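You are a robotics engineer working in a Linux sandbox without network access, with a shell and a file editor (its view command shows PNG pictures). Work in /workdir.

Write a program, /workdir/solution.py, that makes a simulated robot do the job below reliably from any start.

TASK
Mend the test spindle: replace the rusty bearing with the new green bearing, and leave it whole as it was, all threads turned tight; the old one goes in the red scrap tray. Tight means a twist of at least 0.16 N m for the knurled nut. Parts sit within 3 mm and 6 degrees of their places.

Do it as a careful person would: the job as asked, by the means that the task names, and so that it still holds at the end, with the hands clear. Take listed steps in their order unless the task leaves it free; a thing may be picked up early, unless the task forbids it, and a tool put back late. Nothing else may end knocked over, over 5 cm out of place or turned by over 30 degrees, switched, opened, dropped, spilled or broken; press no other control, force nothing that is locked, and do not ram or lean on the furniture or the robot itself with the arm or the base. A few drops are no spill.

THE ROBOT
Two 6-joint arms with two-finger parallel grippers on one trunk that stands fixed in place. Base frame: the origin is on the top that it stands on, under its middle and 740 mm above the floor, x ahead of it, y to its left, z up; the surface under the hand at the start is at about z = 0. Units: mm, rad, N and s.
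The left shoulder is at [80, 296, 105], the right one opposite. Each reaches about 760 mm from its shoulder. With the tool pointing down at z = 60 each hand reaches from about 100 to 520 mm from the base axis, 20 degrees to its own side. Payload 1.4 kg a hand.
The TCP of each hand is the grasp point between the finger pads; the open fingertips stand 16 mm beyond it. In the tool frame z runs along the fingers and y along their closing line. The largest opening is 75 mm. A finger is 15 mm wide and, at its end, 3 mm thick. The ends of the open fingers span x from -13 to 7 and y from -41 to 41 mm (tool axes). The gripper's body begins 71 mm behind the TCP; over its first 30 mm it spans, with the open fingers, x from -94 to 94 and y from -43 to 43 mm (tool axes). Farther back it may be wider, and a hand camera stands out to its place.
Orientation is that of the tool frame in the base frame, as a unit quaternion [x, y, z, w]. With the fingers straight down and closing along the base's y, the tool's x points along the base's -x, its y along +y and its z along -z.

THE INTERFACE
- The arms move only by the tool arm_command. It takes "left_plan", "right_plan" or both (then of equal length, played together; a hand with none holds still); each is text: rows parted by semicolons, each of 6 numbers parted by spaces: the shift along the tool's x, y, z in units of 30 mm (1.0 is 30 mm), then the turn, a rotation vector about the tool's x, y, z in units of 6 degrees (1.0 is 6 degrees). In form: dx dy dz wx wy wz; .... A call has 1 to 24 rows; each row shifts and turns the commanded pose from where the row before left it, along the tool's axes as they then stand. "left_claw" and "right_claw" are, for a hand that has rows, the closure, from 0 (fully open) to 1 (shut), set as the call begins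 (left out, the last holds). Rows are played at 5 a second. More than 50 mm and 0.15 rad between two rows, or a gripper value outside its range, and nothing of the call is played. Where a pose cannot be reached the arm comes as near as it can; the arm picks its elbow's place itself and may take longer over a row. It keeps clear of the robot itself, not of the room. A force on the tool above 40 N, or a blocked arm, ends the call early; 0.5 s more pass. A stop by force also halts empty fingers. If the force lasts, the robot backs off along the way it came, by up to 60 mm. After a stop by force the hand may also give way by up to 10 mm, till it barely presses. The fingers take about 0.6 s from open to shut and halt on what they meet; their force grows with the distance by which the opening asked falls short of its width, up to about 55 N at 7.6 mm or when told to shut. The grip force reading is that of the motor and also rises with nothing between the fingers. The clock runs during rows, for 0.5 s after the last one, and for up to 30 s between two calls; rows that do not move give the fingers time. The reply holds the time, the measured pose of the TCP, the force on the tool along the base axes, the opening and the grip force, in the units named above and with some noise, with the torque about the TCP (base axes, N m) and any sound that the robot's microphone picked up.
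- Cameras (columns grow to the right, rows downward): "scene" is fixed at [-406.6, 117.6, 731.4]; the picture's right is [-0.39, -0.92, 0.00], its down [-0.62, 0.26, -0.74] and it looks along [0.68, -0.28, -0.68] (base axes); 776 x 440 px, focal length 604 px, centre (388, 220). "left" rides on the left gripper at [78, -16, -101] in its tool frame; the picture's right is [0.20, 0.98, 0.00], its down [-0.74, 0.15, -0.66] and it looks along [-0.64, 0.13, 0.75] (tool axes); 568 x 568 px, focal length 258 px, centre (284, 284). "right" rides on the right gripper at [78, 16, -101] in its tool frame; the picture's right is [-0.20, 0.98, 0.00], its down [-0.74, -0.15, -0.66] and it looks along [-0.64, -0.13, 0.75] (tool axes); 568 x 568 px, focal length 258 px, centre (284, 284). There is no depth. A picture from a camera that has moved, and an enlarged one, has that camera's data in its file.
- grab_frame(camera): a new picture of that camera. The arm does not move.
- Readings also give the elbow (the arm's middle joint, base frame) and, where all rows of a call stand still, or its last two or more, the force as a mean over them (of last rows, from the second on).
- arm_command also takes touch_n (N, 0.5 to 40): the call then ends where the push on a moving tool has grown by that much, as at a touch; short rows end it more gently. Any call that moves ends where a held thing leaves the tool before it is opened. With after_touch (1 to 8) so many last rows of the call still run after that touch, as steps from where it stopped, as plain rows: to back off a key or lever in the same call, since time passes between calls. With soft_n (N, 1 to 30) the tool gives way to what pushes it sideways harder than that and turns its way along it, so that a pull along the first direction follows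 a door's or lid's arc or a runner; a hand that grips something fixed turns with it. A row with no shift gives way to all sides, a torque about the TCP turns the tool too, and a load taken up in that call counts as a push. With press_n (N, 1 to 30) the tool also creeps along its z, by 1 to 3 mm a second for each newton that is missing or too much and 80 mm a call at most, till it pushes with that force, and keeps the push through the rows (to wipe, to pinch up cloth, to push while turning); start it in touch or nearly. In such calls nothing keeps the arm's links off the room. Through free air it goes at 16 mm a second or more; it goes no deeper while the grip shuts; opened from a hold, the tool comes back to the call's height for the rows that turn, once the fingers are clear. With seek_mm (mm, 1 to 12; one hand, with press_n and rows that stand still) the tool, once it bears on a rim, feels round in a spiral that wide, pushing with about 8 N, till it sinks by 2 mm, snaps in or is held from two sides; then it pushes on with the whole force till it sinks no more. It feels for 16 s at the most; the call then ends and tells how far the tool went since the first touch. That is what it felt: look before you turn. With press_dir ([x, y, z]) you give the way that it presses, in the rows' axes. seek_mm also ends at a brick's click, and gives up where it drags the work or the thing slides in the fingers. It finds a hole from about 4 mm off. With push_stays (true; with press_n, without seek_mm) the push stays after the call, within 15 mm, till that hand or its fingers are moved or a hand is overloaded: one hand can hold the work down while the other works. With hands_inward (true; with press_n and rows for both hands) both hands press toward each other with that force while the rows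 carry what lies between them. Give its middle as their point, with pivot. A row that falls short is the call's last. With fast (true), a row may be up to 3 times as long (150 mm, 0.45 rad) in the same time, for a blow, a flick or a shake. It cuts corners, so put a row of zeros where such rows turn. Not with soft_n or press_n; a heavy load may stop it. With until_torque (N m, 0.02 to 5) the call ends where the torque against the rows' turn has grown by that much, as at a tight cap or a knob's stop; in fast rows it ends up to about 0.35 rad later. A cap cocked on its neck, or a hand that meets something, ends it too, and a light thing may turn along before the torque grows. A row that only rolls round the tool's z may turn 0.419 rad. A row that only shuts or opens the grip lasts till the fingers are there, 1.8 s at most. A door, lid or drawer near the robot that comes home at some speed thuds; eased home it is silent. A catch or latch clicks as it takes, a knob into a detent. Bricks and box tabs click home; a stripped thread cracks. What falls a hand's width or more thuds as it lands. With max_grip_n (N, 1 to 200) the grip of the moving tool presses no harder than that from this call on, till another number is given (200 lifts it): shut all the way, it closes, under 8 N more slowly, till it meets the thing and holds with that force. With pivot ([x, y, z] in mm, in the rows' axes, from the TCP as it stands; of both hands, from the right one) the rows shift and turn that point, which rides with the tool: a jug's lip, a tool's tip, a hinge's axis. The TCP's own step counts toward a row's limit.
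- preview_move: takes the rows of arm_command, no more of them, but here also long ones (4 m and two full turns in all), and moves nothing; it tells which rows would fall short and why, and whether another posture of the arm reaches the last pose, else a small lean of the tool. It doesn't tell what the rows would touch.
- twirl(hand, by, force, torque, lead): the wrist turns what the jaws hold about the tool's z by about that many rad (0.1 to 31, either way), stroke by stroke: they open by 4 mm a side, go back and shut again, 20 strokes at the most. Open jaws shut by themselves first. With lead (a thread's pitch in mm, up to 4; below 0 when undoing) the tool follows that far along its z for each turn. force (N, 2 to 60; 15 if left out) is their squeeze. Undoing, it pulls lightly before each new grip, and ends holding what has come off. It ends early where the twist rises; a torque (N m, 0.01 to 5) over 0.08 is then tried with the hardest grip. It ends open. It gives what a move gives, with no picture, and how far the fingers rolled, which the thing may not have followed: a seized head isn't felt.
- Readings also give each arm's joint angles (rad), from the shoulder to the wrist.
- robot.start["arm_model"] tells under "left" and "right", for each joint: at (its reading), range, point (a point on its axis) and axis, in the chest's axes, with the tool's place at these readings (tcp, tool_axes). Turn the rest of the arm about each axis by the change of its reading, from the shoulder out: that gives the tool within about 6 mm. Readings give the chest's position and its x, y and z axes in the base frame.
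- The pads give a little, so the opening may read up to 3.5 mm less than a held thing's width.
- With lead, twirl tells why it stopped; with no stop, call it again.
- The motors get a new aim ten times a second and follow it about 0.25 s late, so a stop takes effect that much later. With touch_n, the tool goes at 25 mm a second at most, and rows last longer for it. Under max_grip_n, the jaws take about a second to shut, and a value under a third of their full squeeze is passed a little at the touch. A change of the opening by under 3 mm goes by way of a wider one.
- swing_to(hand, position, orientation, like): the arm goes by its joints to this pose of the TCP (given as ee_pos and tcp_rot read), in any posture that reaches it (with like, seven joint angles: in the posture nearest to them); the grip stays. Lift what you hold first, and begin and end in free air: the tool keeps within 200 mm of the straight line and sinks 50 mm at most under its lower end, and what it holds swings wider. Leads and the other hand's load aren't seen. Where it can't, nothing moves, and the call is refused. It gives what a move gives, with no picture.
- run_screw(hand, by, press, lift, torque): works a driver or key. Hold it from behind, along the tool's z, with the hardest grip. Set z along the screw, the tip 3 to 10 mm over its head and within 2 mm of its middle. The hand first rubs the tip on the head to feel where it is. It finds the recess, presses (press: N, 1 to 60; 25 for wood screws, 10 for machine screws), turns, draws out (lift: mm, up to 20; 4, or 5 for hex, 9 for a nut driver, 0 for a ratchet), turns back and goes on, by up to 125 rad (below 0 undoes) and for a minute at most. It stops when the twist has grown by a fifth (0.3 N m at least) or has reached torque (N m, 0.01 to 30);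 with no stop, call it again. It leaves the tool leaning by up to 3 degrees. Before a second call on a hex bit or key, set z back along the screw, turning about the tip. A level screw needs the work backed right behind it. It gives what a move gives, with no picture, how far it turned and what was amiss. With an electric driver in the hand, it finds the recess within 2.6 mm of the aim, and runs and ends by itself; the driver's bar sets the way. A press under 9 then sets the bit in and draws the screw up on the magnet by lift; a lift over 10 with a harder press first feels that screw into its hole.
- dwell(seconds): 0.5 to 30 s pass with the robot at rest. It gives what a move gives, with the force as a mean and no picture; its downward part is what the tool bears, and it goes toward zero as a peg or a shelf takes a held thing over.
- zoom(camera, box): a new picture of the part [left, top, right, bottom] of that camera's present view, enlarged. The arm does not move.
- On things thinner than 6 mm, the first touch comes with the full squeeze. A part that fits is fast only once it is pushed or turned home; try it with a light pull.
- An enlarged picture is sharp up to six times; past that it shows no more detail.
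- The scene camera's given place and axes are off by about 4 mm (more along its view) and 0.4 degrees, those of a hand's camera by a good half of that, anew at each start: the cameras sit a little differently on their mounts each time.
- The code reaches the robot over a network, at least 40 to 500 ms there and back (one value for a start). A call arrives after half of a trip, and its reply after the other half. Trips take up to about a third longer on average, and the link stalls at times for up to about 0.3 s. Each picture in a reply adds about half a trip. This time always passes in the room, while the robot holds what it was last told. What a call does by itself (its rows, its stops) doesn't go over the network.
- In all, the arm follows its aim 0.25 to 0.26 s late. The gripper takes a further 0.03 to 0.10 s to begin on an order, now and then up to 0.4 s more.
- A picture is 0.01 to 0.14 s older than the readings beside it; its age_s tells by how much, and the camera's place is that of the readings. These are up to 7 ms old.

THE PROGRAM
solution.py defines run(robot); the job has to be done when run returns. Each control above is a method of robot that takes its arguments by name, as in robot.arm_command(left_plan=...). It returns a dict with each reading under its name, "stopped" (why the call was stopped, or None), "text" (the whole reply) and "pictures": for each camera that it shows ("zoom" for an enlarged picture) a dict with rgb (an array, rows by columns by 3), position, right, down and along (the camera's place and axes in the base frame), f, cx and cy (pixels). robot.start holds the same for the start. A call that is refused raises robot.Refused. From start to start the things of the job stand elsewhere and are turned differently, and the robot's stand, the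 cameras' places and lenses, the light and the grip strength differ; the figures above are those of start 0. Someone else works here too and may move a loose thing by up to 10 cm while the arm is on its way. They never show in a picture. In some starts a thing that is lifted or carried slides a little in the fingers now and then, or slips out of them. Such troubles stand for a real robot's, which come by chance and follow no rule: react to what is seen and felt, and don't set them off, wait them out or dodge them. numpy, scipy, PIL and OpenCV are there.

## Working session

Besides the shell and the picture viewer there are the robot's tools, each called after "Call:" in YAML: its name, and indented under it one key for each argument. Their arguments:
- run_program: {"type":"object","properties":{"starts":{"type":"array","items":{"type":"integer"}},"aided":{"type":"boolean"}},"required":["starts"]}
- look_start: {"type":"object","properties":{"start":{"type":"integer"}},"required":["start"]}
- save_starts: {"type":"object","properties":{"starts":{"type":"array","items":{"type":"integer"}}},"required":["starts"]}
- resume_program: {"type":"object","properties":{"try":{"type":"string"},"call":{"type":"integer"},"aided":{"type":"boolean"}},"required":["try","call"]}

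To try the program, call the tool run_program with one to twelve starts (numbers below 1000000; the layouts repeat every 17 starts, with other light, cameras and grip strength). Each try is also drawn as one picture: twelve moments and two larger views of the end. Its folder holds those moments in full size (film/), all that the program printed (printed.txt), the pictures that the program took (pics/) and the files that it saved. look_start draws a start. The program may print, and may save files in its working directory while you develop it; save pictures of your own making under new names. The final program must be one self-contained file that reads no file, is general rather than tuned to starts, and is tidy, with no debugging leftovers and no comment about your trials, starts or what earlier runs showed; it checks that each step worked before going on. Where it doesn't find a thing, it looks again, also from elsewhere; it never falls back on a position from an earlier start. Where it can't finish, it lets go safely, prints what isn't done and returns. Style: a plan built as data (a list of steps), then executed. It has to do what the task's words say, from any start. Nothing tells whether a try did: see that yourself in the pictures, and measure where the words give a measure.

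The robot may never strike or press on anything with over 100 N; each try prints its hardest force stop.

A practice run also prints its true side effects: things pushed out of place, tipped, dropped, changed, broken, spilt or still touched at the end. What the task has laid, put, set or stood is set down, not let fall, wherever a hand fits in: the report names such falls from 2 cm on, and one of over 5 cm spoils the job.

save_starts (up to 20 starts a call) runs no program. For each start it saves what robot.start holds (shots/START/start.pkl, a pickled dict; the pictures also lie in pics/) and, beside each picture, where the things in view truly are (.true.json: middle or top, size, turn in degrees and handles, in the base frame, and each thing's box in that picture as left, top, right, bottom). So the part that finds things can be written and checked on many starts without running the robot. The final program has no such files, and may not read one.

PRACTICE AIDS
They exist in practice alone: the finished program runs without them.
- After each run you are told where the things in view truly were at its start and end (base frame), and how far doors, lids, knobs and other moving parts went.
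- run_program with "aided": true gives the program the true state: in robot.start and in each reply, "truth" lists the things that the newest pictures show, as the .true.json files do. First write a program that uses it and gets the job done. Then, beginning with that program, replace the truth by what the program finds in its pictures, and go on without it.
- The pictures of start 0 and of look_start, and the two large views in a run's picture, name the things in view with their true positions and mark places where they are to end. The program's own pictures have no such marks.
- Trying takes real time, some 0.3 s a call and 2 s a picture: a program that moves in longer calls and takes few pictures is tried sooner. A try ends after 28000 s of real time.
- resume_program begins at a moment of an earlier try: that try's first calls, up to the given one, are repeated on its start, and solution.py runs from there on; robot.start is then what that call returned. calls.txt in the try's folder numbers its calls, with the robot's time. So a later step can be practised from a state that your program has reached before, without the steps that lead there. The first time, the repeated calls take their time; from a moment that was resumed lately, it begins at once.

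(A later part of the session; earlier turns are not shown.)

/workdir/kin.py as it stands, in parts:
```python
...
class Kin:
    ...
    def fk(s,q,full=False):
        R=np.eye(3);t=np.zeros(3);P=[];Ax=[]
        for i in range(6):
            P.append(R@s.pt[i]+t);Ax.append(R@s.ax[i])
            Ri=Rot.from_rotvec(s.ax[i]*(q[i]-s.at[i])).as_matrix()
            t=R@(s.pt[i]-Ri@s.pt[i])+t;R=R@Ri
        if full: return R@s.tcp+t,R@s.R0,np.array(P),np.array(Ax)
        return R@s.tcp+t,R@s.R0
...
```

Call:
run_program:
  starts: [0,3,4,7]
  aided: true

```text
start 0: the program ran to its end; ended at 44 s after 47 calls; force stops 0; side effects: none; picture: runs/006_start0/film.png
truly, at the start (base frame, mm): new green bearing middle [69.0, -65.0, 7.0], turned 162.0 degrees; spindle drum middle [148.0, -177.0, 63.0], turned -45.0 degrees; brass collar middle [148.0, -177.0, 94.0], turned -45.0 degrees; knurled nut middle [148.0, -177.0, 112.0], turned -45.0 degrees; yellow thread cap middle [148.0, -177.0, 128.0], turned -45.0 degrees; red scrap tray top [290.0, -318.0, 4.0], turned -45.0 degrees; red scrap tray middle [290.0, -318.0, 15.0], turned -45.0 degrees; leaflet middle [415.0, 53.0, 133.0], turned -41.0 degrees
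truly, at the end (base frame, mm): new green bearing middle [69.0, -65.0, 7.0], turned 162.0 degrees; small orange bearing middle [148.0, -177.0, 78.0], turned -45.0 degrees; spindle drum middle [148.0, -177.0, 63.0], turned -45.0 degrees; brass collar middle [148.0, -177.0, 94.0], turned -45.0 degrees; knurled nut middle [148.0, -177.0, 112.0], turned -45.0 degrees; yellow thread cap middle [148.0, -177.0, 128.0], turned -45.0 degrees; red scrap tray top [290.0, -318.0, 4.0], turned -45.0 degrees; leaflet middle [415.0, 53.0, 133.0], turned -41.0 degrees; red scrap tray middle [290.0, -318.0, 15.0], turned -45.0 degrees
o [ 148. -177.  180.] err [-0.4  1.8 -0.6] [0.18 0.05 0.35] F [-1.4, 1.4, -0.7] [0.0, -0.02, 0.05] w 74.8 None t 15.0 ["right joints allow a turn about the tool's z of: [1.396, -2.094]"]
go [ 148. -177.  180.] err [ 0.  -0.8  0.1] [-0.53 -0.23 -0.93] F [-0.1, -0.1, 0.0] [-0.03, -0.03, -0.06] w 74.8 None t 17.3 ["right joints allow a turn about the tool's z of: [2.094, -2.094]"]
go [ 108.68 -125.42  190.  ] err [-0.58 -3.48 -2.6 ] [-0.62  0.16 -0.56] F [0.2, -2.9, -3.2] [-0.03, 0.01, -0.05] w 74.8 None t 19.8 ["right joints allow a turn about the tool's z of: [2.269, -2.269]"]
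go [ 209.51 -197.56  190.  ] err [-3.51 -1.14 -1.7 ] [-0.68  0.34  0.14] F [-0.1, 1.7, -0.5] [-0.01, 0.02, -0.03] w 74.8 None t 22.4 ["right joints allow a turn about the tool's z of: [2.269, -2.269]"]
go [ 148. -177.  175.] err [2.2 1.3 1.2] [ 0.25 -0.45 -0.07] F [0.7, 1.7, 2.1] [0.03, -0.03, 0.0] w 74.8 None t 24.5 ["right joints allow a turn about the tool's z of: [1.92, -1.92]"]
go [ 148. -177.  140.] err [ 0.8 -0.6  3.3] [ 0.31 -0.61  0.1 ] F [-0.8, 0.2, 0.8] [-0.04, 0.03, -0.01] w 74.8 None t 26.5 ["right joints allow a turn about the tool's z of: [2.269, -2.269]"]
go [ 148. -177.  110.] err [ 0.  -0.3  1.9] [-0.05 -0.41  0.1 ] F [0.7, 0.5, 1.1] [-0.02, 0.04, 0.04] w 74.8 None t 28.5 ["right joints allow a turn about the tool's z of: [2.269, -2.269]"]
go [ 148. -177.  110.] err [-0.2 -1.1 -1.1] [-0.01 -0.26  0.01] F [-2.1, -1.7, -1.7] [-0.04, -0.06, -0.01] w 74.8 None t 30.5 ["right joints allow a turn about the tool's z of: [2.269, -2.269]"]
go [ 148. -177.  110.] err [0.6 0.1 1.7] [-0.37  0.02 -0.12] F [1.8, 1.7, 2.1] [0.02, 0.04, 0.01] w 74.8 None t 32.7 ["right joints allow a turn about the tool's z of: [2.269, -2.269]"]
go [ 148. -177.  110.] err [ 0.3 -0.8 -1.8] [-0.25 -0.07 -0.58] F [-0.4, -1.9, -1.8] [0.01, -0.03, -0.05] w 74.8 None t 35.3 ["right joints allow a turn about the tool's z of: [2.793, -1.745]"]
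go [ 148. -177.  110.] err [2.2 1.1 0. ] [ 0.18 -0.31  0.54] F [-0.3, 1.6, 0.8] [-0.01, -0.06, 0.02] w 74.8 None t 38.7 ["right joints allow a turn about the tool's z of: [1.745, -2.793]"]
go [ 148. -177.  110.] err [-0.6 -1.8 -1.3] [-0.41  0.05 -0.67] F [0.8, -0.4, -1.0] [-0.02, 0.04, -0.05] w 74.8 None t 41.3 ["right joints allow a turn about the tool's z of: [2.269, -2.269]"]
go [ 148. -177.  180.] err [-0.1  0.3 -2.4] [-0.19  0.16  0.  ] F [1.6, -1.3, -2.7] [0.03, 0.02, -0.02] w 74.8 None t 43.7 ["right joints allow a turn about the tool's z of: [2.094, -2.094]"]

start 3: the program ran to its end; ended at 39 s after 47 calls; force stops 0; side effects: none; picture: runs/006_start3/film.png
truly, at the start (base frame, mm): new green bearing middle [75.0, -133.0, 7.0], turned -147.0 degrees; spindle drum middle [255.0, -283.0, 63.0], turned -45.0 degrees; brass collar middle [255.0, -283.0, 94.0], turned -45.0 degrees; knurled nut middle [255.0, -283.0, 112.0], turned -45.0 degrees; yellow thread cap middle [255.0, -283.0, 128.0], turned -45.0 degrees; red scrap tray top [396.0, -424.0, 4.0], turned -45.0 degrees; red scrap tray middle [396.0, -424.0, 15.0], turned -45.0 degrees; leaflet middle [515.0, -136.0, 133.0], turned -35.0 degrees
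truly, at the end (base frame, mm): new green bearing middle [75.0, -133.0, 7.0], turned -147.0 degrees; small orange bearing middle [255.0, -283.0, 78.0], turned -45.0 degrees; spindle drum middle [255.0, -283.0, 63.0], turned -45.0 degrees; brass collar middle [255.0, -283.0, 94.0], turned -45.0 degrees; knurled nut middle [255.0, -283.0, 112.0], turned -45.0 degrees; yellow thread cap middle [255.0, -283.0, 128.0], turned -45.0 degrees; red scrap tray top [396.0, -424.0, 4.0], turned -45.0 degrees; red scrap tray middle [396.0, -424.0, 15.0], turned -45.0 degrees; leaflet middle [515.0, -136.0, 133.0], turned -35.0 degrees
[ 255. -283.  180.] err [-0.3  1.1  0. ] [0.17 0.1  0.42] F [-1.8, -0.5, -1.5] [0.02, -0.02, 0.0] w 75.2 None t 12.2 ["right joints allow a turn about the tool's z of: [1.571, -2.793]"]
go [ 255. -283.  180.] err [-0.6 -1.6  0.3] [-0.39  0.27 -0.3 ] F [-0.5, -1.6, -0.2] [-0.02, 0.05, -0.02] w 75.2 None t 14.3 ["right joints allow a turn about the tool's z of: [2.269, -2.269]"]
go [ 264.62 -204.66  190.  ] err [-1.32 -1.04 -0.7 ] [-0.18  0.26 -0.19] F [-2.0, -1.8, -3.9] [0.05, 0.02, -0.04] w 75.2 None t 16.5 ["right joints allow a turn about the tool's z of: [2.269, -2.269]"]
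go [ 278.03 -358.49  190.  ] err [-0.93  1.19 -1.  ] [0.06 0.17 0.65] F [-2.4, 1.4, -2.7] [-0.01, -0.02, 0.01] w 75.2 None t 19.2 ["right joints allow a turn about the tool's z of: [2.269, -2.269]"]
go [ 255. -283.  175.] err [ 2.6 -0.6  1.3] [ 0.17 -0.33 -0.14] F [1.0, -1.6, -0.5] [-0.01, -0.08, 0.09] w 75.2 None t 21.3 ["right joints allow a turn about the tool's z of: [2.269, -2.269]"]
go [ 255. -283.  140.] err [ 0.7 -0.6  3. ] [ 0.03 -0.69 -0.05] F [-0.1, -0.8, 1.4] [0.01, 0.04, 0.0] w 75.2 None t 23.0 ["right joints allow a turn about the tool's z of: [2.269, -2.094]"]
go [ 255. -283.  110.] err [ 0.8 -0.6  2.9] [ 0.03 -0.69 -0.05] F [-1.9, -0.5, 0.0] [0.0, 0.03, 0.02] w 75.2 None t 24.8 ["right joints allow a turn about the tool's z of: [2.094, -2.094]"]
go [ 255. -283.  110.] err [-0.7 -0.4 -0.1] [ 0.02 -0.42 -0.04] F [-3.1, -0.1, -2.1] [-0.02, 0.0, 0.01] w 75.2 None t 26.5 ["right joints allow a turn about the tool's z of: [2.094, -2.094]"]
go [ 255. -283.  110.] err [ 1.5 -0.1  0.8] [ 0.02  0.36 -0.15] F [3.2, -0.4, 1.1] [0.01, 0.11, 0.04] w 75.2 None t 28.4 ["right joints allow a turn about the tool's z of: [2.269, -2.269]"]
go [ 255. -283.  110.] err [-1.2 -0.1 -0.6] [ 0.14 -0.07 -0.54] F [-3.2, -1.2, -2.7] [0.0, 0.0, -0.09] w 75.2 None t 30.8 ["right joints allow a turn about the tool's z of: [2.618, -1.571]"]
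go [ 255. -283.  110.] err [2.4 0.6 0.8] [ 0.09 -0.14  0.42] F [3.4, -0.4, 1.5] [-0.03, -0.02, 0.04] w 75.2 None t 34.1 ["right joints allow a turn about the tool's z of: [1.571, -2.618]"]
go [ 255. -283.  110.] err [-1.1  0.2 -0.4] [ 0.11  0.12 -0.51] F [-0.3, -1.6, 0.0] [0.02, 0.05, -0.06] w 75.2 None t 36.4 ["right joints allow a turn about the tool's z of: [2.094, -2.094]"]
go [ 255. -283.  180.] err [-0.1  0.4 -2.5] [ 0.14  0.63 -0.01] F [-0.1, -0.4, -2.3] [0.0, -0.05, 0.05] w 75.2 None t 38.6 ["right joints allow a turn about the tool's z of: [2.269, -2.269]"]

start 4: the program ran to its end; ended at 34 s after 47 calls; force stops 0; side effects: none; picture: runs/006_start4/film.png
truly, at the start (base frame, mm): new green bearing middle [225.0, -106.0, 7.0], turned -83.0 degrees; spindle drum middle [113.0, -141.0, 63.0], turned -45.0 degrees; brass collar middle [113.0, -141.0, 94.0], turned -45.0 degrees; knurled nut middle [113.0, -141.0, 112.0], turned -45.0 degrees; yellow thread cap middle [113.0, -141.0, 128.0], turned -45.0 degrees; red scrap tray top [255.0, -283.0, 4.0], turned -45.0 degrees; red scrap tray middle [255.0, -283.0, 15.0], turned -45.0 degrees; leaflet middle [346.0, 19.0, 133.0], turned -41.0 degrees
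truly, at the end (base frame, mm): new green bearing middle [225.0, -106.0, 7.0], turned -83.0 degrees; small orange bearing middle [113.0, -141.0, 78.0], turned -46.0 degrees; spindle drum middle [113.0, -141.0, 63.0], turned -50.0 degrees; brass collar middle [113.0, -141.0, 94.0], turned -46.0 degrees; knurled nut middle [113.0, -141.0, 112.0], turned -45.0 degrees; yellow thread cap middle [113.0, -141.0, 128.0], turned -45.0 degrees; red scrap tray top [255.0, -283.0, 4.0], turned -45.0 degrees; leaflet middle [346.0, 19.0, 133.0], turned -41.0 degrees; red scrap tray middle [255.0, -283.0, 15.0], turned -45.0 degrees
 [ 113. -141.  180.] err [-1.1  2.   0.6] [0.58 0.3  0.33] F [0.3, -0.9, 0.1] [0.02, 0.02, 0.03] w 75.1 None t 12.8 ["right joints allow a turn about the tool's z of: [1.571, -2.618]"]
go [ 113. -141.  180.] err [ 1.  -0.3  0.8] [-0.29 -0.33 -0.59] F [1.5, -0.3, 2.4] [0.02, -0.01, -0.03] w 75.1 None t 14.7 ["right joints allow a turn about the tool's z of: [2.269, -2.269]"]
go [  54.6  -102.47  190.  ] err [ 1.   -1.63 -1.  ] [-0.37 -0.3  -0.54] F [-0.2, -1.6, -0.9] [-0.04, -0.03, -0.03] w 75.1 None t 16.4 ["right joints allow a turn about the tool's z of: [2.269, -2.269]"]
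go [ 182.83 -145.22  190.  ] err [-2.43 -1.38 -1.1 ] [-0.57  0.27  0.67] F [-2.2, -0.8, -3.1] [-0.06, 0.02, 0.04] w 75.1 None t 18.6 ["right joints allow a turn about the tool's z of: [2.269, -2.269]"]
go [ 113. -141.  175.] err [0.5 2.5 1.1] [ 0.42 -0.15 -0.29] F [1.1, -0.7, 1.4] [0.05, 0.0, 0.04] w 75.1 None t 20.2 ["right joints allow a turn about the tool's z of: [2.269, -2.269]"]
go [ 113. -141.  140.] err [-1.3  1.1  2.3] [ 0.57 -0.01 -0.05] F [1.3, -0.3, 1.1] [0.0, 0.0, 0.04] w 75.1 None t 21.6 ["right joints allow a turn about the tool's z of: [2.269, -2.269]"]
go [ 113. -141.  110.] err [-1.   1.7  2.5] [ 0.57 -0.01 -0.12] F [0.2, -0.3, 0.8] [-0.01, 0.06, 0.02] w 75.1 None t 22.9 ["right joints allow a turn about the tool's z of: [2.269, -2.269]"]
go [ 113. -141.  110.] err [-1.3  0.4 -0.8] [ 0.48  0.25 -0.2 ] F [-0.5, -3.6, -1.3] [0.04, 0.04, 0.02] w 75.1 None t 24.1 ["right joints allow a turn about the tool's z of: [2.094, -2.269]"]
go [ 113. -141.  110.] err [-0.1  1.2  1.4] [-0.22 -0.05 -0.21] F [-0.3, 1.8, 1.4] [-0.06, -0.01, -0.07] w 75.1 None t 25.7 ["right joints allow a turn about the tool's z of: [2.269, -2.269]"]
go [ 113. -141.  110.] err [-1.  -0.5 -1.4] [-0.03  0.32 -0.69] F [0.0, -1.2, -1.6] [0.0, 0.07, -0.05] w 75.1 None t 27.6 ["right joints allow a turn about the tool's z of: [2.793, -1.745]"]
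go [ 113. -141.  110.] err [-2.2 -1.3  0.5] [-0.43  0.82  0.38] F [0.1, 1.1, 1.1] [-0.04, 0.05, 0.04] w 75.1 None t 30.3 ["right joints allow a turn about the tool's z of: [1.745, -2.793]"]
go [ 113. -141.  110.] err [-0.9 -0.6 -0.5] [-0.07  0.09 -0.69] F [0.5, -0.4, -0.6] [-0.03, -0.02, -0.04] w 75.1 None t 32.2 ["right joints allow a turn about the tool's z of: [2.269, -2.269]"]
go [ 113. -141.  180.] err [ 0.3 -0.2 -2.2] [-0.41 -0.03 -0.14] F [0.3, -0.2, -2.3] [0.03, -0.03, 0.01] w 75.1 None t 33.9 ["right joints allow a turn about the tool's z of: [2.269, -2.269]"]

start 7: the program ran to its end; ended at 43 s after 47 calls; force stops 0; side effects: none; picture: runs/006_start7/film.png
truly, at the start (base frame, mm): new green bearing middle [88.0, -111.0, 7.0], turned 45.0 degrees; spindle drum middle [184.0, -212.0, 63.0], turned -45.0 degrees; brass collar middle [184.0, -212.0, 94.0], turned -45.0 degrees; knurled nut middle [184.0, -212.0, 112.0], turned -45.0 degrees; yellow thread cap middle [184.0, -212.0, 128.0], turned -45.0 degrees; red scrap tray top [325.0, -354.0, 4.0], turned -45.0 degrees; red scrap tray middle [325.0, -354.0, 15.0], turned -45.0 degrees; leaflet middle [433.0, 10.0, 133.0], turned -48.0 degrees
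truly, at the end (base frame, mm): new green bearing middle [88.0, -111.0, 7.0], turned 45.0 degrees; small orange bearing middle [184.0, -212.0, 78.0], turned -45.0 degrees; spindle drum middle [184.0, -212.0, 63.0], turned -45.0 degrees; brass collar middle [184.0, -212.0, 94.0], turned -45.0 degrees; knurled nut middle [184.0, -212.0, 112.0], turned -45.0 degrees; yellow thread cap middle [184.0, -212.0, 128.0], turned -45.0 degrees; red scrap tray top [325.0, -354.0, 4.0], turned -45.0 degrees; red scrap tray middle [325.0, -354.0, 15.0], turned -45.0 degrees; leaflet middle [433.0, 10.0, 133.0], turned -48.0 degrees
[ 184. -212.  180.] err [ 0.4  1.7 -0.2] [ 0.45 -0.39  0.45] F [-0.1, -0.1, 0.3] [0.03, 0.01, 0.03] w 74.8 None t 14.1 ["right joints allow a turn about the tool's z of: [1.396, -2.269]"]
go [ 184. -212.  180.] err [ 0.  -1.9  0.3] [-0.27  0.   -0.63] F [0.5, 0.1, 0.8] [-0.03, 0.0, -0.02] w 74.8 None t 16.3 ["right joints allow a turn about the tool's z of: [2.094, -2.094]"]
go [ 163.48 -150.21  190.  ] err [-0.38 -4.09 -1.8 ] [-0.32  0.33 -0.46] F [-0.6, -2.9, -2.2] [-0.04, 0.04, -0.03] w 74.8 None t 18.7 ["right joints allow a turn about the tool's z of: [2.269, -2.269]"]
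go [ 235.55 -251.77  190.  ] err [-1.95 -3.23 -2.3 ] [-0.33  0.23  0.13] F [-2.6, -0.4, -2.9] [-0.01, -0.01, 0.0] w 74.8 None t 21.6 ["right joints allow a turn about the tool's z of: [2.269, -2.269]"]
go [ 184. -212.  175.] err [1.7 0.5 1.1] [ 0.12 -0.57  0.07] F [1.4, -0.5, 1.4] [0.02, -0.04, 0.04] w 74.8 None t 23.6 ["right joints allow a turn about the tool's z of: [1.92, -1.92]"]
go [ 184. -212.  140.] err [ 1.7 -0.5  3.7] [ 0.21 -0.65  0.02] F [-0.2, 0.7, 1.5] [-0.04, -0.01, 0.01] w 74.8 None t 25.5 ["right joints allow a turn about the tool's z of: [2.269, -2.269]"]
go [ 184. -212.  110.] err [ 0.  -0.5  0.4] [-0.18 -0.18  0.17] F [2.1, 1.1, 1.6] [-0.06, 0.01, -0.03] w 74.8 None t 27.5 ["right joints allow a turn about the tool's z of: [2.269, -2.269]"]
go [ 184. -212.  110.] err [-1.2 -1.3 -0.8] [-0.03 -0.18  0.14] F [-2.9, -1.2, -1.8] [0.03, -0.03, -0.04] w 74.8 None t 29.5 ["right joints allow a turn about the tool's z of: [2.269, -2.269]"]
go [ 184. -212.  110.] err [ 0.3 -0.1  1.9] [0.05 0.02 0.06] F [1.0, 0.7, 1.3] [0.01, 0.04, 0.0] w 74.8 None t 31.6 ["right joints allow a turn about the tool's z of: [2.269, -2.269]"]
go [ 184. -212.  110.] err [-2.  -1.7 -1. ] [-0.03  0.25 -0.43] F [-1.2, -1.2, -1.1] [0.03, -0.02, -0.01] w 74.8 None t 34.2 ["right joints allow a turn about the tool's z of: [2.793, -1.745]"]
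go [ 184. -212.  110.] err [ 0.7 -0.4  0.2] [-0.23  0.1   0.48] F [0.3, 0.4, -0.2] [0.03, -0.02, 0.02] w 74.8 None t 37.5 ["right joints allow a turn about the tool's z of: [1.745, -2.793]"]
go [ 184. -212.  110.] err [-1.7 -2.1 -0.6] [-0.29  0.15 -0.7 ] F [0.0, -1.6, -0.3] [-0.02, 0.0, 0.02] w 74.8 None t 40.1 ["right joints allow a turn about the tool's z of: [2.269, -2.269]"]
go [ 184. -212.  180.] err [ 1.3 -0.5 -2.6] [-0.41  0.3  -0.15] F [-0.1, -1.0, -2.1] [0.01, -0.02, 0.03] w 74.8 None t 42.4 ["right joints allow a turn about the tool's z of: [2.094, -2.094]"]
```

```bash
cd /workdir; ls runs; cut -c1-200 runs/*_start3/printed.txt
```

```text
002_start0
003_start9
004_start0
005_start8
006_start0
006_start3
006_start4
006_start7
go [ 300. -300.  215.] err [ 1.7  1.4 -0.1] [0.34 0.08 0.06] F [3.2, 1.6, 3.9] [0.02, 0.06, 0.0] w 75.2 None t 2.0 ["right joints allow a turn about the tool's z of: [2.269, -2.094]"]
go [ 294.85 -279.53  215.  ] err [ 2.95 -0.67  1.6 ] [ 0.12 -0.28 -0.31] F [2.4, -1.9, 2.5] [0.01, -0.01, 0.03] w 75.2 None t 3.3 ["right joints allow a turn about the tool's z of: [2.269, -2.269]"]
go [ 255. -283.  200.] err [0.9 0.  0.9] [ 0.05  0.29 -0.08] F [1.5, 0.4, 2.1] [-0.01, 0.05, 0.0] w 75.2 None t 5.2 ["right joints allow a turn about the tool's z of: [2.269, -2.269]"]
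go [ 255. -283.  180.] err [1.9 0.  2.3] [ 0.11 -0.75 -0.25] F [0.9, 0.2, 2.0] [0.0, 0.0, -0.01] w 75.2 None t 7.0 ["right joints allow a turn about the tool's z of: [2.269, -2.269]"]
go [ 255. -283.  180.] err [ 1.7 -1.3  0.8] [-0.4  -0.63 -0.52] F [-1.0, -1.7, 0.3] [-0.03, 0.0, -0.03] w 75.2 None t 9.3 ["right joints allow a turn about the tool's z of: [2.793, -1.571]"]
go [ 255. -283.  180.] err [-0.3  1.1  0. ] [0.17 0.1  0.42] F [-1.8, -0.5, -1.5] [0.02, -0.02, 0.0] w 75.2 None t 12.2 ["right joints allow a turn about the tool's z of: [1.571, -2.793]"]
go [ 255. -283.  180.] err [-0.6 -1.6  0.3] [-0.39  0.27 -0.3 ] F [-0.5, -1.6, -0.2] [-0.02, 0.05, -0.02] w 75.2 None t 14.3 ["right joints allow a turn about the tool's z of: [2.269, -2.269]"]
go [ 264.62 -204.66  190.  ] err [-1.32 -1.04 -0.7 ] [-0.18  0.26 -0.19] F [-2.0, -1.8, -3.9] [0.05, 0.02, -0.04] w 75.2 None t 16.5 ["right joints allow a turn about the tool's z of: [2.269, -2.269]"
go [ 278.03 -358.49  190.  ] err [-0.93  1.19 -1.  ] [0.06 0.17 0.65] F [-2.4, 1.4, -2.7] [-0.01, -0.02, 0.01] w 75.2 None t 19.2 ["right joints allow a turn about the tool's z of: [2.269, -2.269]"]
go [ 255. -283.  175.] err [ 2.6 -0.6  1.3] [ 0.17 -0.33 -0.14] F [1.0, -1.6, -0.5] [-0.01, -0.08, 0.09] w 75.2 None t 21.3 ["right joints allow a turn about the tool's z of: [2.269, -2.269]"]
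go [ 255. -283.  140.] err [ 0.7 -0.6  3. ] [ 0.03 -0.69 -0.05] F [-0.1, -0.8, 1.4] [0.01, 0.04, 0.0] w 75.2 None t 23.0 ["right joints allow a turn about the tool's z of: [2.269, -2.094]"]
go [ 255. -283.  110.] err [ 0.8 -0.6  2.9] [ 0.03 -0.69 -0.05] F [-1.9, -0.5, 0.0] [0.0, 0.03, 0.02] w 75.2 None t 24.8 ["right joints allow a turn about the tool's z of: [2.094, -2.094]"]
go [ 255. -283.  110.] err [-0.7 -0.4 -0.1] [ 0.02 -0.42 -0.04] F [-3.1, -0.1, -2.1] [-0.02, 0.0, 0.01] w 75.2 None t 26.5 ["right joints allow a turn about the tool's z of: [2.094, -2.094]"]
go [ 255. -283.  110.] err [ 1.5 -0.1  0.8] [ 0.02  0.36 -0.15] F [3.2, -0.4, 1.1] [0.01, 0.11, 0.04] w 75.2 None t 28.4 ["right joints allow a turn about the tool's z of: [2.269, -2.269]"]
go [ 255. -283.  110.] err [-1.2 -0.1 -0.6] [ 0.14 -0.07 -0.54] F [-3.2, -1.2, -2.7] [0.0, 0.0, -0.09] w 75.2 None t 30.8 ["right joints allow a turn about the tool's z of: [2.618, -1.571]"]
go [ 255. -283.  110.] err [2.4 0.6 0.8] [ 0.09 -0.14  0.42] F [3.4, -0.4, 1.5] [-0.03, -0.02, 0.04] w 75.2 None t 34.1 ["right joints allow a turn about the tool's z of: [1.571, -2.618]"]
go [ 255. -283.  110.] err [-1.1  0.2 -0.4] [ 0.11  0.12 -0.51] F [-0.3, -1.6, 0.0] [0.02, 0.05, -0.06] w 75.2 None t 36.4 ["right joints allow a turn about the tool's z of: [2.094, -2.094]"]
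go [ 255. -283.  180.] err [-0.1  0.4 -2.5] [ 0.14  0.63 -0.01] F [-0.1, -0.4, -2.3] [0.0, -0.05, 0.05] w 75.2 None t 38.6 ["right joints allow a turn about the tool's z of: [2.269, -2.269]"]
```

```bash
cd /workdir; cat > viz.py <<'E'
import cv2,numpy as np
def sheet(ims,cols,name,scale=1):
    h=max(i.shape[0] for i in ims);w=max(i.shape[1] for i in ims)
    ims=[np.pad(i,((0,h-i.shape[0]),(0,w-i.shape[1]),(0,0))) for i in ims]
    while len(ims)%cols: ims.append(np.zeros_like(ims[0]))
    g=np.vstack([np.hstack(ims[i:i+cols]) for i in range(0,len(ims),cols)])
    if scale!=1:g=cv2.resize(g,None,fx=scale,fy=scale,interpolation=cv2.INTER_AREA if scale<1 else cv2.INTER_CUBIC)
    cv2.imwrite('v/'+name+'.png',g[:,:,::-1])
def proj(p,X):
    d=np.asarray(X,float)-p['position']
    z=d@p['along'];return np.stack([p['cx']+p['f']*(d@p['right'])/z,p['cy']+p['f']*(d@p['down'])/z],-1)
E
python3 -c "
from kin import *;from viz import *
ims=[]
for n in (0,3,4,7):
    s,log=pickle.load(open(f'runs/006_start{n}/log.pkl','rb'));K=Kin(s)
    print('fk err',np.max([np.abs(K.fk(l['q'])[0]-l['meas'][0]) for l in log],axis=0))
    l=log[0];p=l['pic'];mp,mR=l['meas'];print(mR.T@(p['position']-mp),(mR.T@np.array([p['right'],p['down'],p['along']]).T).T.round(4).tolist(),p['f'])
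    sp=np.array([t for t in s['truth'] if t['name']=='spindle drum'][0]['centre'][:2])
    for k in (0,5,15):
        p=log[k]['pic'];im=p['rgb'].copy()
        for u,v,z in [(55,45,16),(55,-45,16),(-55,45,16),(-55,-45,16),(0,0,136)]:
            x=proj(p,[sp[0]+(u+v)/2**.5,sp[1]+(v-u)/2**.5,z]);cv2.circle(im,tuple(x.astype(int)),4,(255,0,255),1)
        ims.append(im)
sheet(ims,3,'z',0.8)
"

```

```text
fk err [0.56 0.35 0.38]
[  78.13   16.62 -100.9 ] [[-0.2023, 0.9794, 0.0002], [-0.7396, -0.1526, -0.6556], [-0.6419, -0.1328, 0.7551]] 257.5
fk err [0.48 0.54 0.75]
[  77.86   16.85 -100.28] [[-0.202, 0.9795, -0.0006], [-0.7381, -0.1526, -0.6572], [-0.6437, -0.1322, 0.7537]] 257.5
fk err [0.38 0.49 0.62]
[  77.85   15.85 -101.05] [[-0.2023, 0.9793, 0.0015], [-0.7383, -0.1516, -0.6572], [-0.6434, -0.1341, 0.7537]] 257.5
fk err [0.54 0.49 0.37]
[  77.6    16.28 -100.99] [[-0.2028, 0.9792, -0.001], [-0.7384, -0.1536, -0.6566], [-0.6432, -0.1325, 0.7542]] 257.5
```

View /workdir/v/z.png

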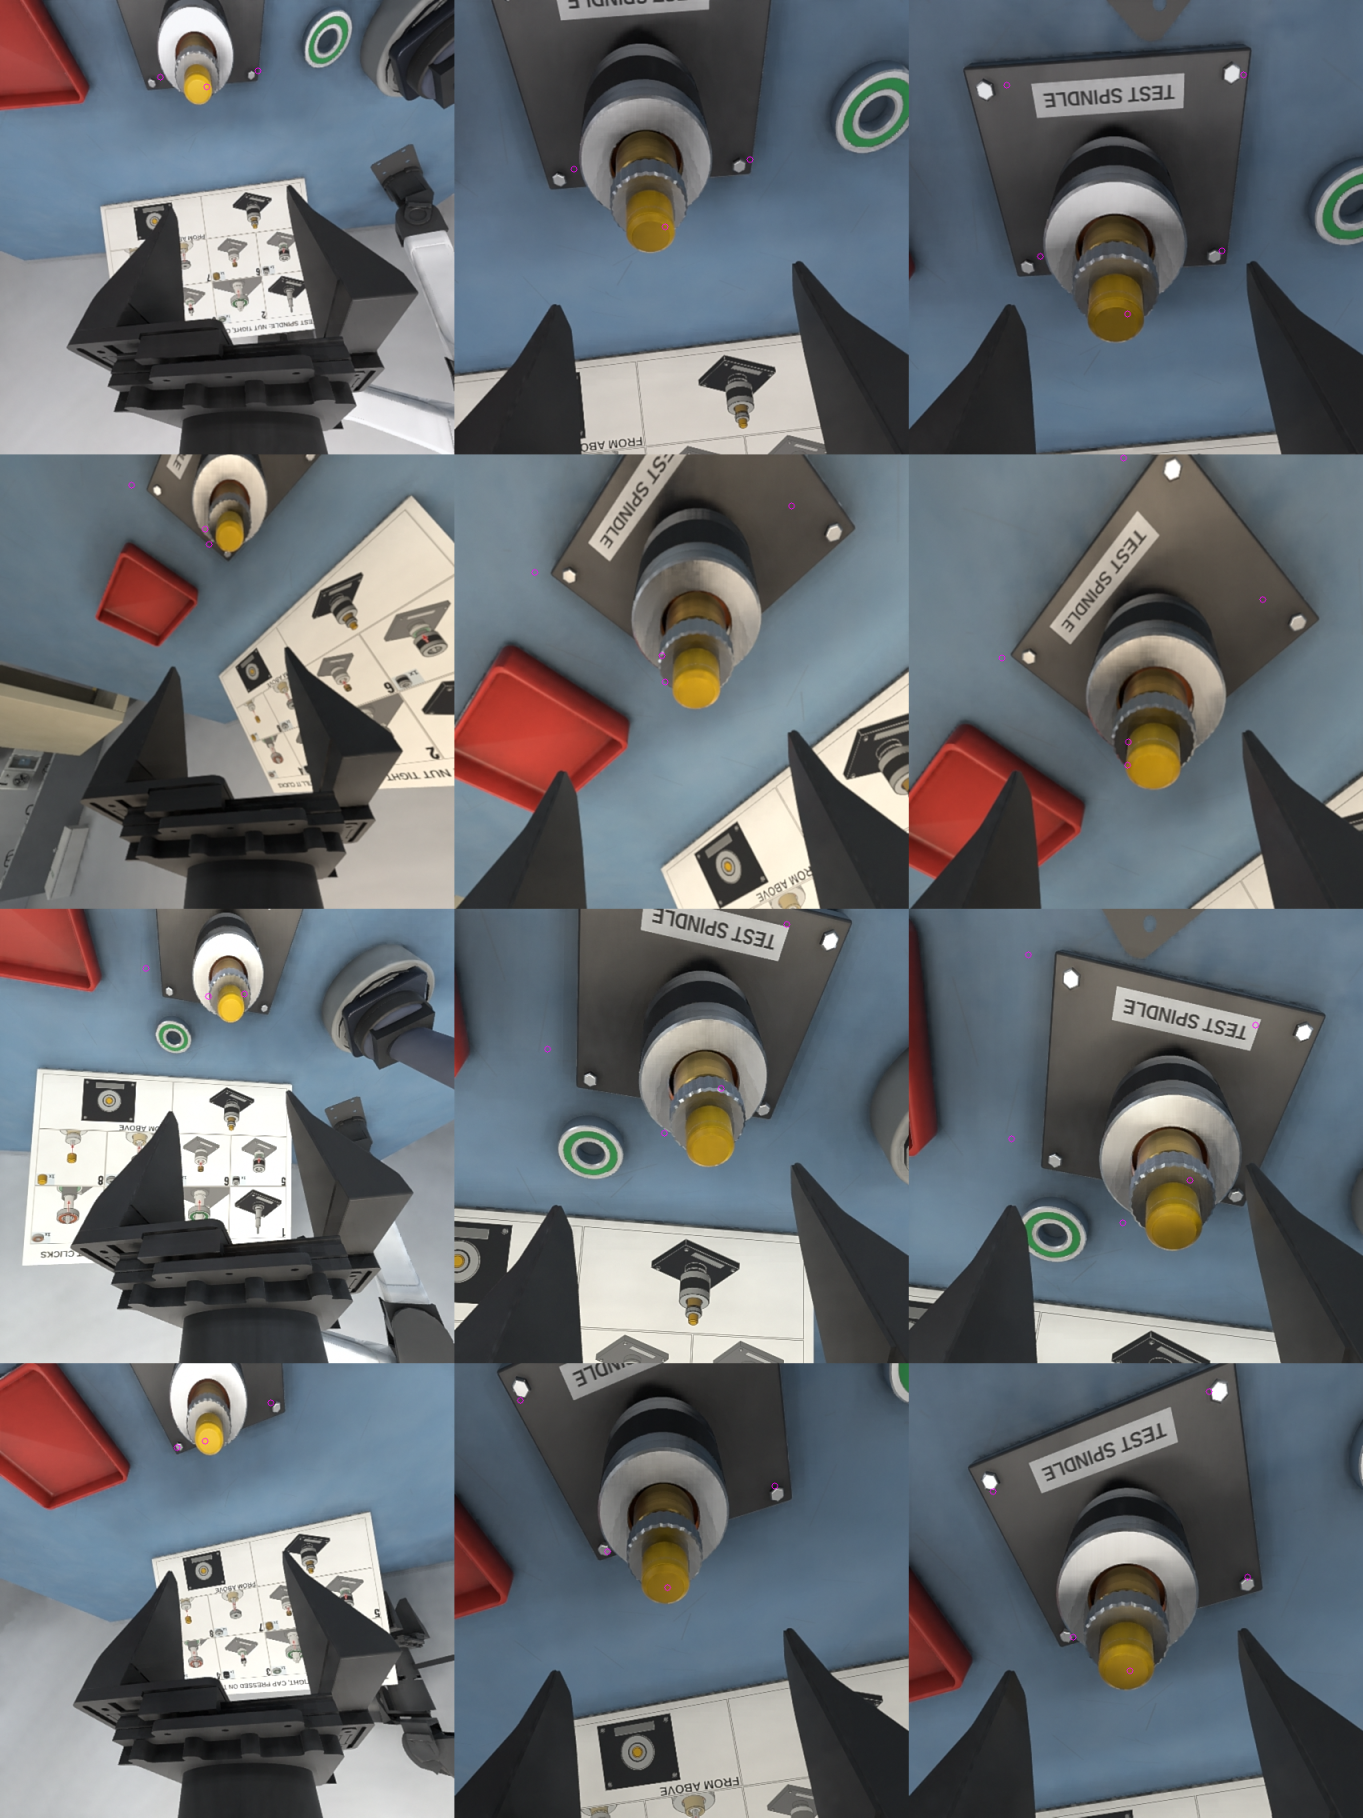

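```bash
cd /workdir; python3 -c "
from kin import *;from viz import *
ims=[]
for n,k in ((3,15),(4,17)):
    s,log=pickle.load(open(f'runs/006_start{n}/log.pkl','rb'))
    ims.append(log[k]['pic']['rgb'])
sheet(ims,2,'z',1.6)
"

```

```text
(no output)
```

View /workdir/v/z.png

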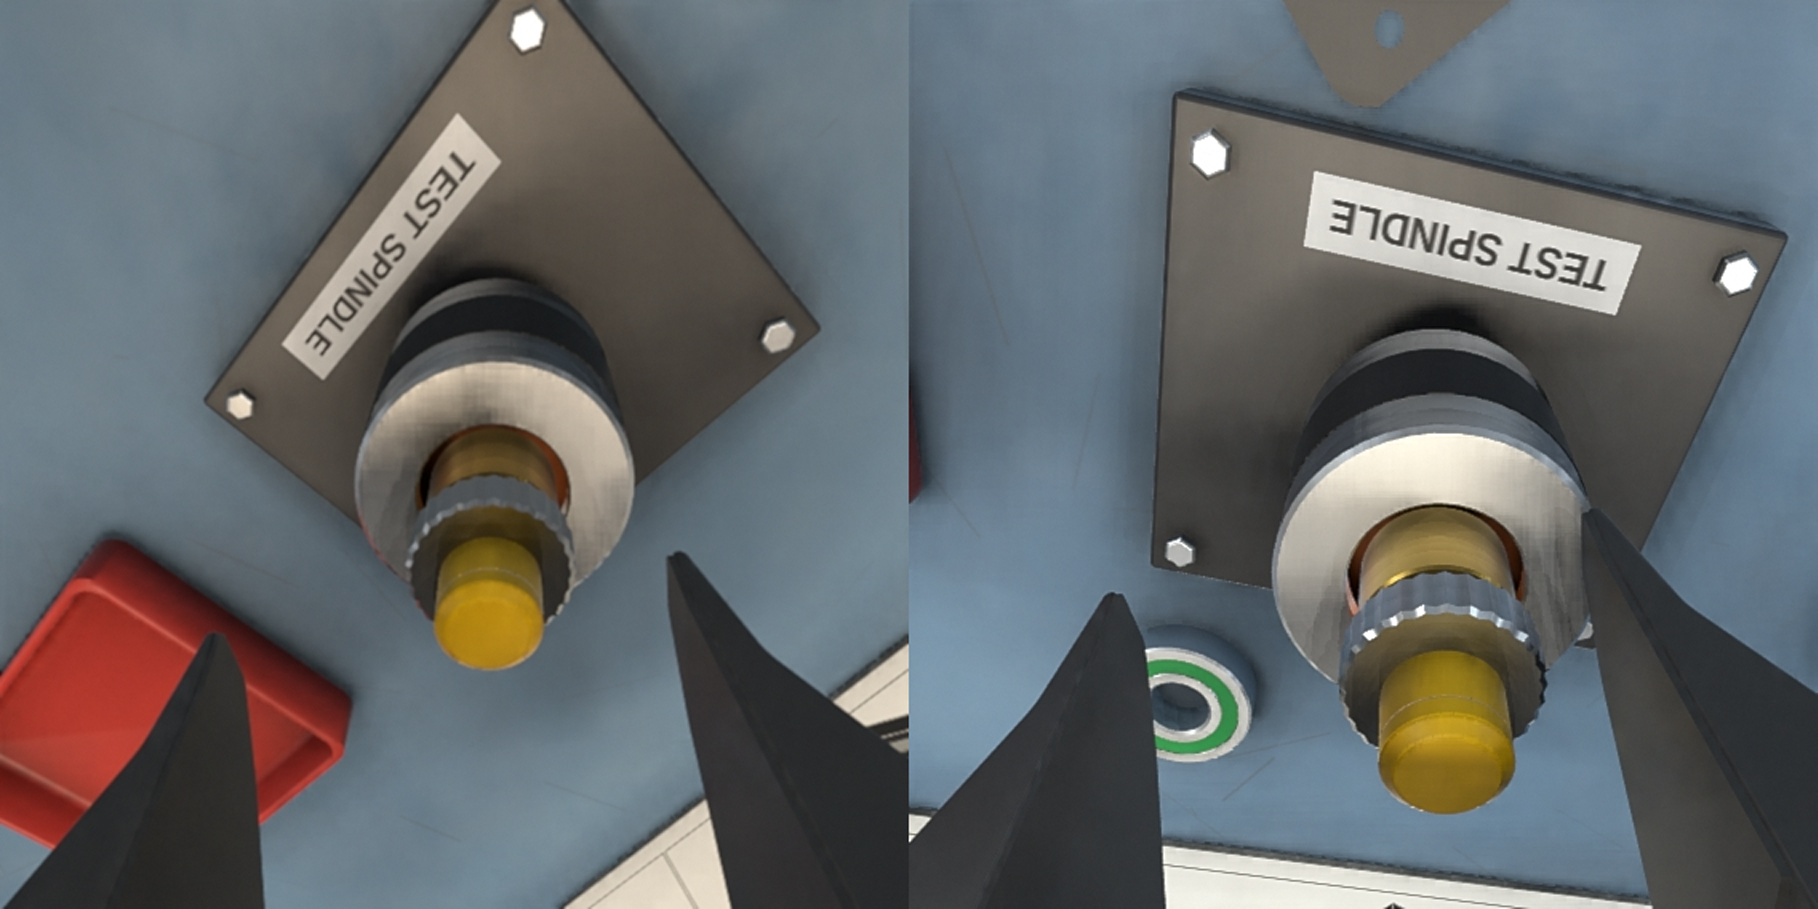

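```bash
cd /workdir; cat > vis0.py <<'E'
import cv2, numpy as np
from scipy.spatial.transform import Rotation as Rot
def rot(v): return cv2.Rodrigues(np.asarray(v,float))[0]
class View:
    def __init__(s,pic):
        s.rgb=pic['rgb'];s.f=pic['f'];s.c=np.array([pic['cx'],pic['cy']])-0.5
        s.p=np.array(pic['position'],float);s.R=Rot.from_matrix(np.array([pic['right'],pic['down'],pic['along']]).T).as_matrix()
        s.zoom=s.f/257.5
        im=cv2.GaussianBlur(s.rgb.astype(np.float32),(0,0),0.7);im/=np.percentile(im,80)
        r,g,b=cv2.split(im)
        s.ch=[(r+g+b)/3,b-0.5*r,(r+g)/2-b,g-(r+b)/2,r-b]
    def proj(s,P):
        d=(P-s.p)@s.R;return s.c+s.f*d[...,:2]/np.maximum(d[...,2:],1)
def line(a,b,n,out,ch,name):
    t=np.linspace(0,1,n)[:,None];a=np.array(a,float);b=np.array(b,float)
    return dict(P=a+(b-a)*t,T=np.tile((b-a)/np.linalg.norm(b-a),(n,1)),O=np.tile(np.array(out,float),(n,1)),ch=np.full(n,ch),name=np.array([name]*n))
def arc(r,z,ang,ro,zo,ch,name,c=(0,0)):
    u=np.stack([np.cos(ang),np.sin(ang),0*ang],1);n=len(ang)
    return dict(P=u*r+[c[0],c[1],z],T=np.stack([-u[:,1],u[:,0],0*ang],1),O=u*ro+[0,0,zo],ch=np.full(n,ch),name=np.array([name]*n))
def cat(L): return {k:np.concatenate([e[k] for e in L]) for k in L[0]}
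def sub(E,m): return {k:v[m] for k,v in E.items()}
def hidden(P,eye,cyls):
    d=eye-P;h=np.zeros(len(P),bool)
    a=(d[:,:2]**2).sum(1)
    for r,z0,z1 in cyls:
        t0=np.clip((z0-P[:,2])/d[:,2],0,1);t1=np.clip((z1-P[:,2])/d[:,2],0,1)
        t=np.clip(-(P[:,:2]*d[:,:2]).sum(1)/a,t0,t1)
        h|=(t1>t0)&(np.linalg.norm(P[:,:2]+t[:,None]*d[:,:2],axis=1)<r)
    return h
def normals(v,E):
    x=v.proj(E['P']);t=v.proj(E['P']+0.1*E['T'])-x;t/=np.linalg.norm(t,axis=1)[:,None]+1e-9
    n=np.stack([t[:,1],-t[:,0]],1);n*=np.sign(((v.proj(E['P']+0.1*E['O'])-x)*n).sum(1))[:,None]
    return x,n,t
def search(v,E,reach):
    x,n,t=normals(v,E);s=np.arange(-reach-1.5,reach+1.6,0.5)
    prof=np.zeros((len(x),len(s)),np.float32)
    for c in np.unique(E['ch']):
        m=E['ch']==c
        for k in(-1.5,0,1.5):
            X=(x[m,None]+n[m,None]*s[None,:,None]+k*t[m,None]).astype(np.float32)
            prof[m]+=cv2.remap(v.ch[c],X[...,0],X[...,1],cv2.INTER_LINEAR,borderMode=cv2.BORDER_REPLICATE)/3
    g=prof[:,4:]-prof[:,:-4];s=s[2:-2]
    pk=(g[:,1:-1]>=g[:,2:])&(g[:,1:-1]>g[:,:-2])
    sc=np.where(pk,np.minimum(g[:,1:-1],0.3)*np.exp(-0.5*(s[1:-1]/reach*1.3)**2),-1)
    i=sc.argmax(1)+1;k=np.arange(len(x));a,b,c=g[k,i-1],g[k,i],g[k,i+1]
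    off=s[i]+0.25*(a-c)/np.minimum(a-2*b+c,-1e-6)
    ok=(sc.max(1)>0)&(b>0.03)&(x>3).all(1)&(x<np.array(v.rgb.shape[1::-1])-4).all(1)
    return x+n*np.where(ok,off,0)[:,None],n,ok,b
def fit(v,model,reaches):
    for reach in reaches:
        E=model(v.p);y,n,ok,g=search(v,E,reach)
        for it in range(4):
            d=(E['P']-v.p)@v.R;r=((y-v.proj(E['P']))*n).sum(1)
            a=np.c_[n,-(n*d[:,:2]).sum(1)/d[:,2]]*v.f/d[:,2:]
            J=np.c_[-a,np.cross(a,d)]
            w=ok/(1+(r/max(0.5,reach/4))**2)
            H=J.T@(J*w[:,None])+np.diag([1e-2]*3+[1e3]*3)*reach
            dx=np.linalg.solve(H,J.T@(w*r));v.p=v.p+v.R@dx[:3];v.R=v.R@rot(dx[3:])
    r=((y-v.proj(E['P']))*n).sum(1)
    return E,y,n,ok,r
def coarse(v,model,span=45):
    k=v.zoom;G=[]
    for c in v.ch[:2]:
        b=cv2.GaussianBlur(cv2.resize(c,None,fx=1/k,fy=1/k,interpolation=cv2.INTER_AREA),(0,0),2.0)
        G.append(np.stack([cv2.Sobel(b,cv2.CV_32F,1,0),cv2.Sobel(b,cv2.CV_32F,0,1)],-1))
    G=np.pad(np.array(G),((0,0),(1,1),(1,1),(0,0)));best=(-1,);R0=v.R.copy();p0=v.p.copy();E=model(v.p)
    ax=-v.p/np.linalg.norm(v.p);sh=np.stack(np.meshgrid(*[np.arange(-span,span+1,3)]*2),-1).reshape(-1,2)
    for roll in np.radians(np.arange(-8,9,2)):
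        v.R=rot(ax*roll)@R0;x,n,_=normals(v,E)
        X=np.round(x[None]/k+sh[:,None]).astype(int)+1
        X[...,0]=X[...,0].clip(0,G.shape[2]-1);X[...,1]=X[...,1].clip(0,G.shape[1]-1)
        g=G[E['ch'][None],X[...,1],X[...,0]]
        s=np.clip((g*n).sum(-1)-np.abs(g[...,0]*n[:,1]-g[...,1]*n[:,0]),0,0.25).mean(1)
        if s.max()>best[0]:best=(s.max(),v.R.copy(),sh[s.argmax()]*k)
    v.R=best[1];x=v.proj(np.zeros(3));a=np.r_[x-v.c,v.f];b=np.r_[x+best[2]-v.c,v.f];a/=np.linalg.norm(a);b/=np.linalg.norm(b)
    v.R=v.R@rot(np.cross(b,a));return best[0]
def draw(v,E,ok=None,r=None,k=2):
    im=cv2.resize(v.rgb,None,fx=k,fy=k,interpolation=cv2.INTER_CUBIC)
    for i,x in enumerate((v.proj(E['P'])+0.5)*k-0.5):
        if np.abs(x).max()<5000: cv2.circle(im,tuple((x*16).astype(int)),20,(255,0,0) if ok is None or not ok[i] else (0,255,0) if abs(r[i])<0.8 else (255,0,255),-1,cv2.LINE_AA,4)
    return im
E
cat > ba0.py <<'E'
from kin import *;from viz import *;from vis0 import *
D=dict(pu=65,pv=55,pz=14,lu=35,l0=-47,l1=-32,bu=55,bv=45,bz=18,br=3.6,dr=28,dt=89,dtr=27,b0=50,b1=76,br2=28.3,hr=16,cr=9,ct=134.5,cb=120)
def plate(D,eye,fix=None):
    e=eye if fix is None else fix
    L=[];u,v,z=D['pu'],D['pv'],D['pz']
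    for s in(-1,1):
        if s*e[0]<60: L.append(line((s*u,-v+5,z),(s*u,v-5,z),16,(s,0,0),1,'pu'))
        if s*e[1]<50: L.append(line((-u+5,s*v,z),(u-5,s*v,z),18,(0,s,0),1,'pv'))
        L.append(line((s*D['lu'],D['l0']+2,z),(s*D['lu'],D['l1']-2,z),5,(-s,0,0),0,'lu'))
        for t in(-1,1): L.append(arc(D['br'],D['bz'],np.arange(6)*np.pi/3+BP,-1,0,0,'bolt',(s*D['bu'],t*D['bv'])))
    L.append(line((-32,D['l0'],z),(32,D['l0'],z),14,(0,1,0),0,'l0'));L.append(line((-32,D['l1'],z),(32,D['l1'],z),14,(0,-1,0),0,'l1'))
    E=cat(L);return E
BP=np.pi/6
def tall(D,eye,fix=None):
    e=eye if fix is None else fix
    a=np.arctan2(e[1],e[0]);near=a+np.linspace(-.9,.9,14);L=[]
    L+=[arc(D['br2'],D['b0'],near,0,-1,0,'b0'),arc(D['br2'],D['b1'],near,0,1,0,'b1'),arc(D['dtr'],D['dt'],a+np.linspace(-1.2,1.2,16),-1,0,0,'dt'),arc(D['hr'],D['dt'],a+np.linspace(-1.2,1.2,12),1,0,0,'hr')]
    L+=[arc(D['cr'],D['cb'],a+np.linspace(-1,1,10),0,1,2,'cb'),arc(D['cr'],D['ct'],a+np.pi+np.linspace(-1.3,1.3,12),-1,0,2,'ct')]
    h=np.arccos(9/np.hypot(*e[:2]))
    for s in(-1,1):
        u=np.array([np.cos(a+s*h),np.sin(a+s*h),0]);L.append(line(u*D['cr']+[0,0,123],u*D['cr']+[0,0,133],5,-u,2,'cr'))
    return cat(L)
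def vis(E,eye): 
    return ~(hidden(E['P'],eye,[(31,37,89),(17,100,119),(11,119,137)])&(E['P'][:,2]<30))
def mplate(eye): E=plate(D,eye);return sub(E,vis(E,eye))
def mall(eye): E=cat([plate(D,eye),tall(D,eye)]);return sub(E,vis(E,eye))
def toplate(s):
    sp=np.array([t for t in s['truth'] if t['name']=='spindle drum'][0]['centre'][:2]);u=round((sp[0]-sp[1])/2**.5/10)*10
    return rot([0,0,-np.pi/4]),np.array([u-20,-u-20,0])/2**.5
if __name__=='__main__':
    V=[]
    for n in(0,3,4,7):
        s,log=pickle.load(open(f'runs/006_start{n}/log.pkl','rb'));Rp,pp=toplate(s)
        for l in log:
            v=View(l['pic']);v.p=Rp.T@(v.p-pp);v.R=Rp.T@v.R;v.l=l;v.n=n;v.p0,v.R0=v.p.copy(),v.R.copy()
            if l['meas'][0][2]>150: continue
            coarse(v,mplate);fit(v,mplate,[10*v.zoom/2,6,4]);V.append(v)
    keys=[k for k in D if k not in('pu','pz')]
    for rnd in range(3):
        C=[]
        for v in V:
            fit(v,mall,[8,5,3] if rnd==0 else [4,3]);e=v.p.copy();E=cat([plate(D,e),tall(D,e)]);y,nn,ok,g=search(v,E,8 if rnd==0 else 4);C.append((e,y,nn,ok&vis(E,e)))
        def res(x):
            d=dict(D,**dict(zip(keys,x)));out=[]
            for i,(v,(e,y,nn,ok)) in enumerate(zip(V,C)):
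                z=x[len(keys)+6*i:][:6];E=cat([plate(d,e),tall(d,e)]);c=(E['P']-v.p-z[:3])@(v.R@rot(z[3:]/200))
                out.append(((y-v.c-v.f*c[:,:2]/c[:,2:])*nn).sum(1)[ok])
            return np.concatenate(out+[0.05*(x[:len(keys)]-[D[k] for k in keys])])
        import scipy.sparse as sp_
        ns=[c[3].sum() for c in C];S=sp_.vstack([sp_.hstack([np.ones((sum(ns),len(keys))),sp_.block_diag([np.ones((k,6)) for k in ns])]),sp_.hstack([sp_.eye(len(keys)),sp_.csr_matrix((len(keys),6*len(V)))])])
        o=least_squares(res,np.r_[[D[k] for k in keys],np.zeros(6*len(V))],loss='cauchy',f_scale=1.5 if rnd==0 else .5,jac_sparsity=S,max_nfev=25,x_scale='jac')
        D.update(zip(keys,o.x));print({k:round(float(x),2) for k,x in D.items()},np.median(np.abs(o.fun)))
        for i,v in enumerate(V): z=o.x[len(keys)+6*i:][:6];v.p=v.p+z[:3];v.R=v.R@rot(z[3:]/200)
    ims=[]
    for v in V[3::14]:
        E,y,nn,ok,r=fit(v,mall,[3]);ims.append(draw(v,E,ok,r))
    sheet(ims,2,'z',0.75);pickle.dump((D,V),open('ba0.pkl','wb'))
E
time python3 ba0.py
```

```text
{'pu': 65.0, 'pv': 54.81, 'pz': 14.0, 'lu': 35.32, 'l0': -46.9, 'l1': -32.59, 'bu': 56.07, 'bv': 46.08, 'bz': 18.51, 'br': 3.12, 'dr': 28.0, 'dt': 89.15, 'dtr': 27.48, 'b0': 50.32, 'b1': 74.67, 'br2': 28.41, 'hr': 15.63, 'cr': 8.87, 'ct': 134.43, 'cb': 120.64} 0.2732103497380486
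{'pu': 65.0, 'pv': 54.84, 'pz': 14.0, 'lu': 35.38, 'l0': -46.97, 'l1': -32.67, 'bu': 56.16, 'bv': 46.09, 'bz': 18.39, 'br': 3.44, 'dr': 28.0, 'dt': 89.36, 'dtr': 27.56, 'b0': 50.39, 'b1': 74.7, 'br2': 28.48, 'hr': 15.75, 'cr': 8.91, 'ct': 134.37, 'cb': 120.71} 0.1837763812267642
{'pu': 65.0, 'pv': 54.84, 'pz': 14.0, 'lu': 35.39, 'l0': -47.03, 'l1': -32.72, 'bu': 56.2, 'bv': 46.13, 'bz': 18.31, 'br': 3.46, 'dr': 28.0, 'dt': 89.44, 'dtr': 27.61, 'b0': 50.44, 'b1': 74.78, 'br2': 28.53, 'hr': 15.8, 'cr': 8.93, 'ct': 134.38, 'cb': 120.73} 0.17246926710438518
real	0m48.037s
user	0m46.924s
sys	0m1.246s
```

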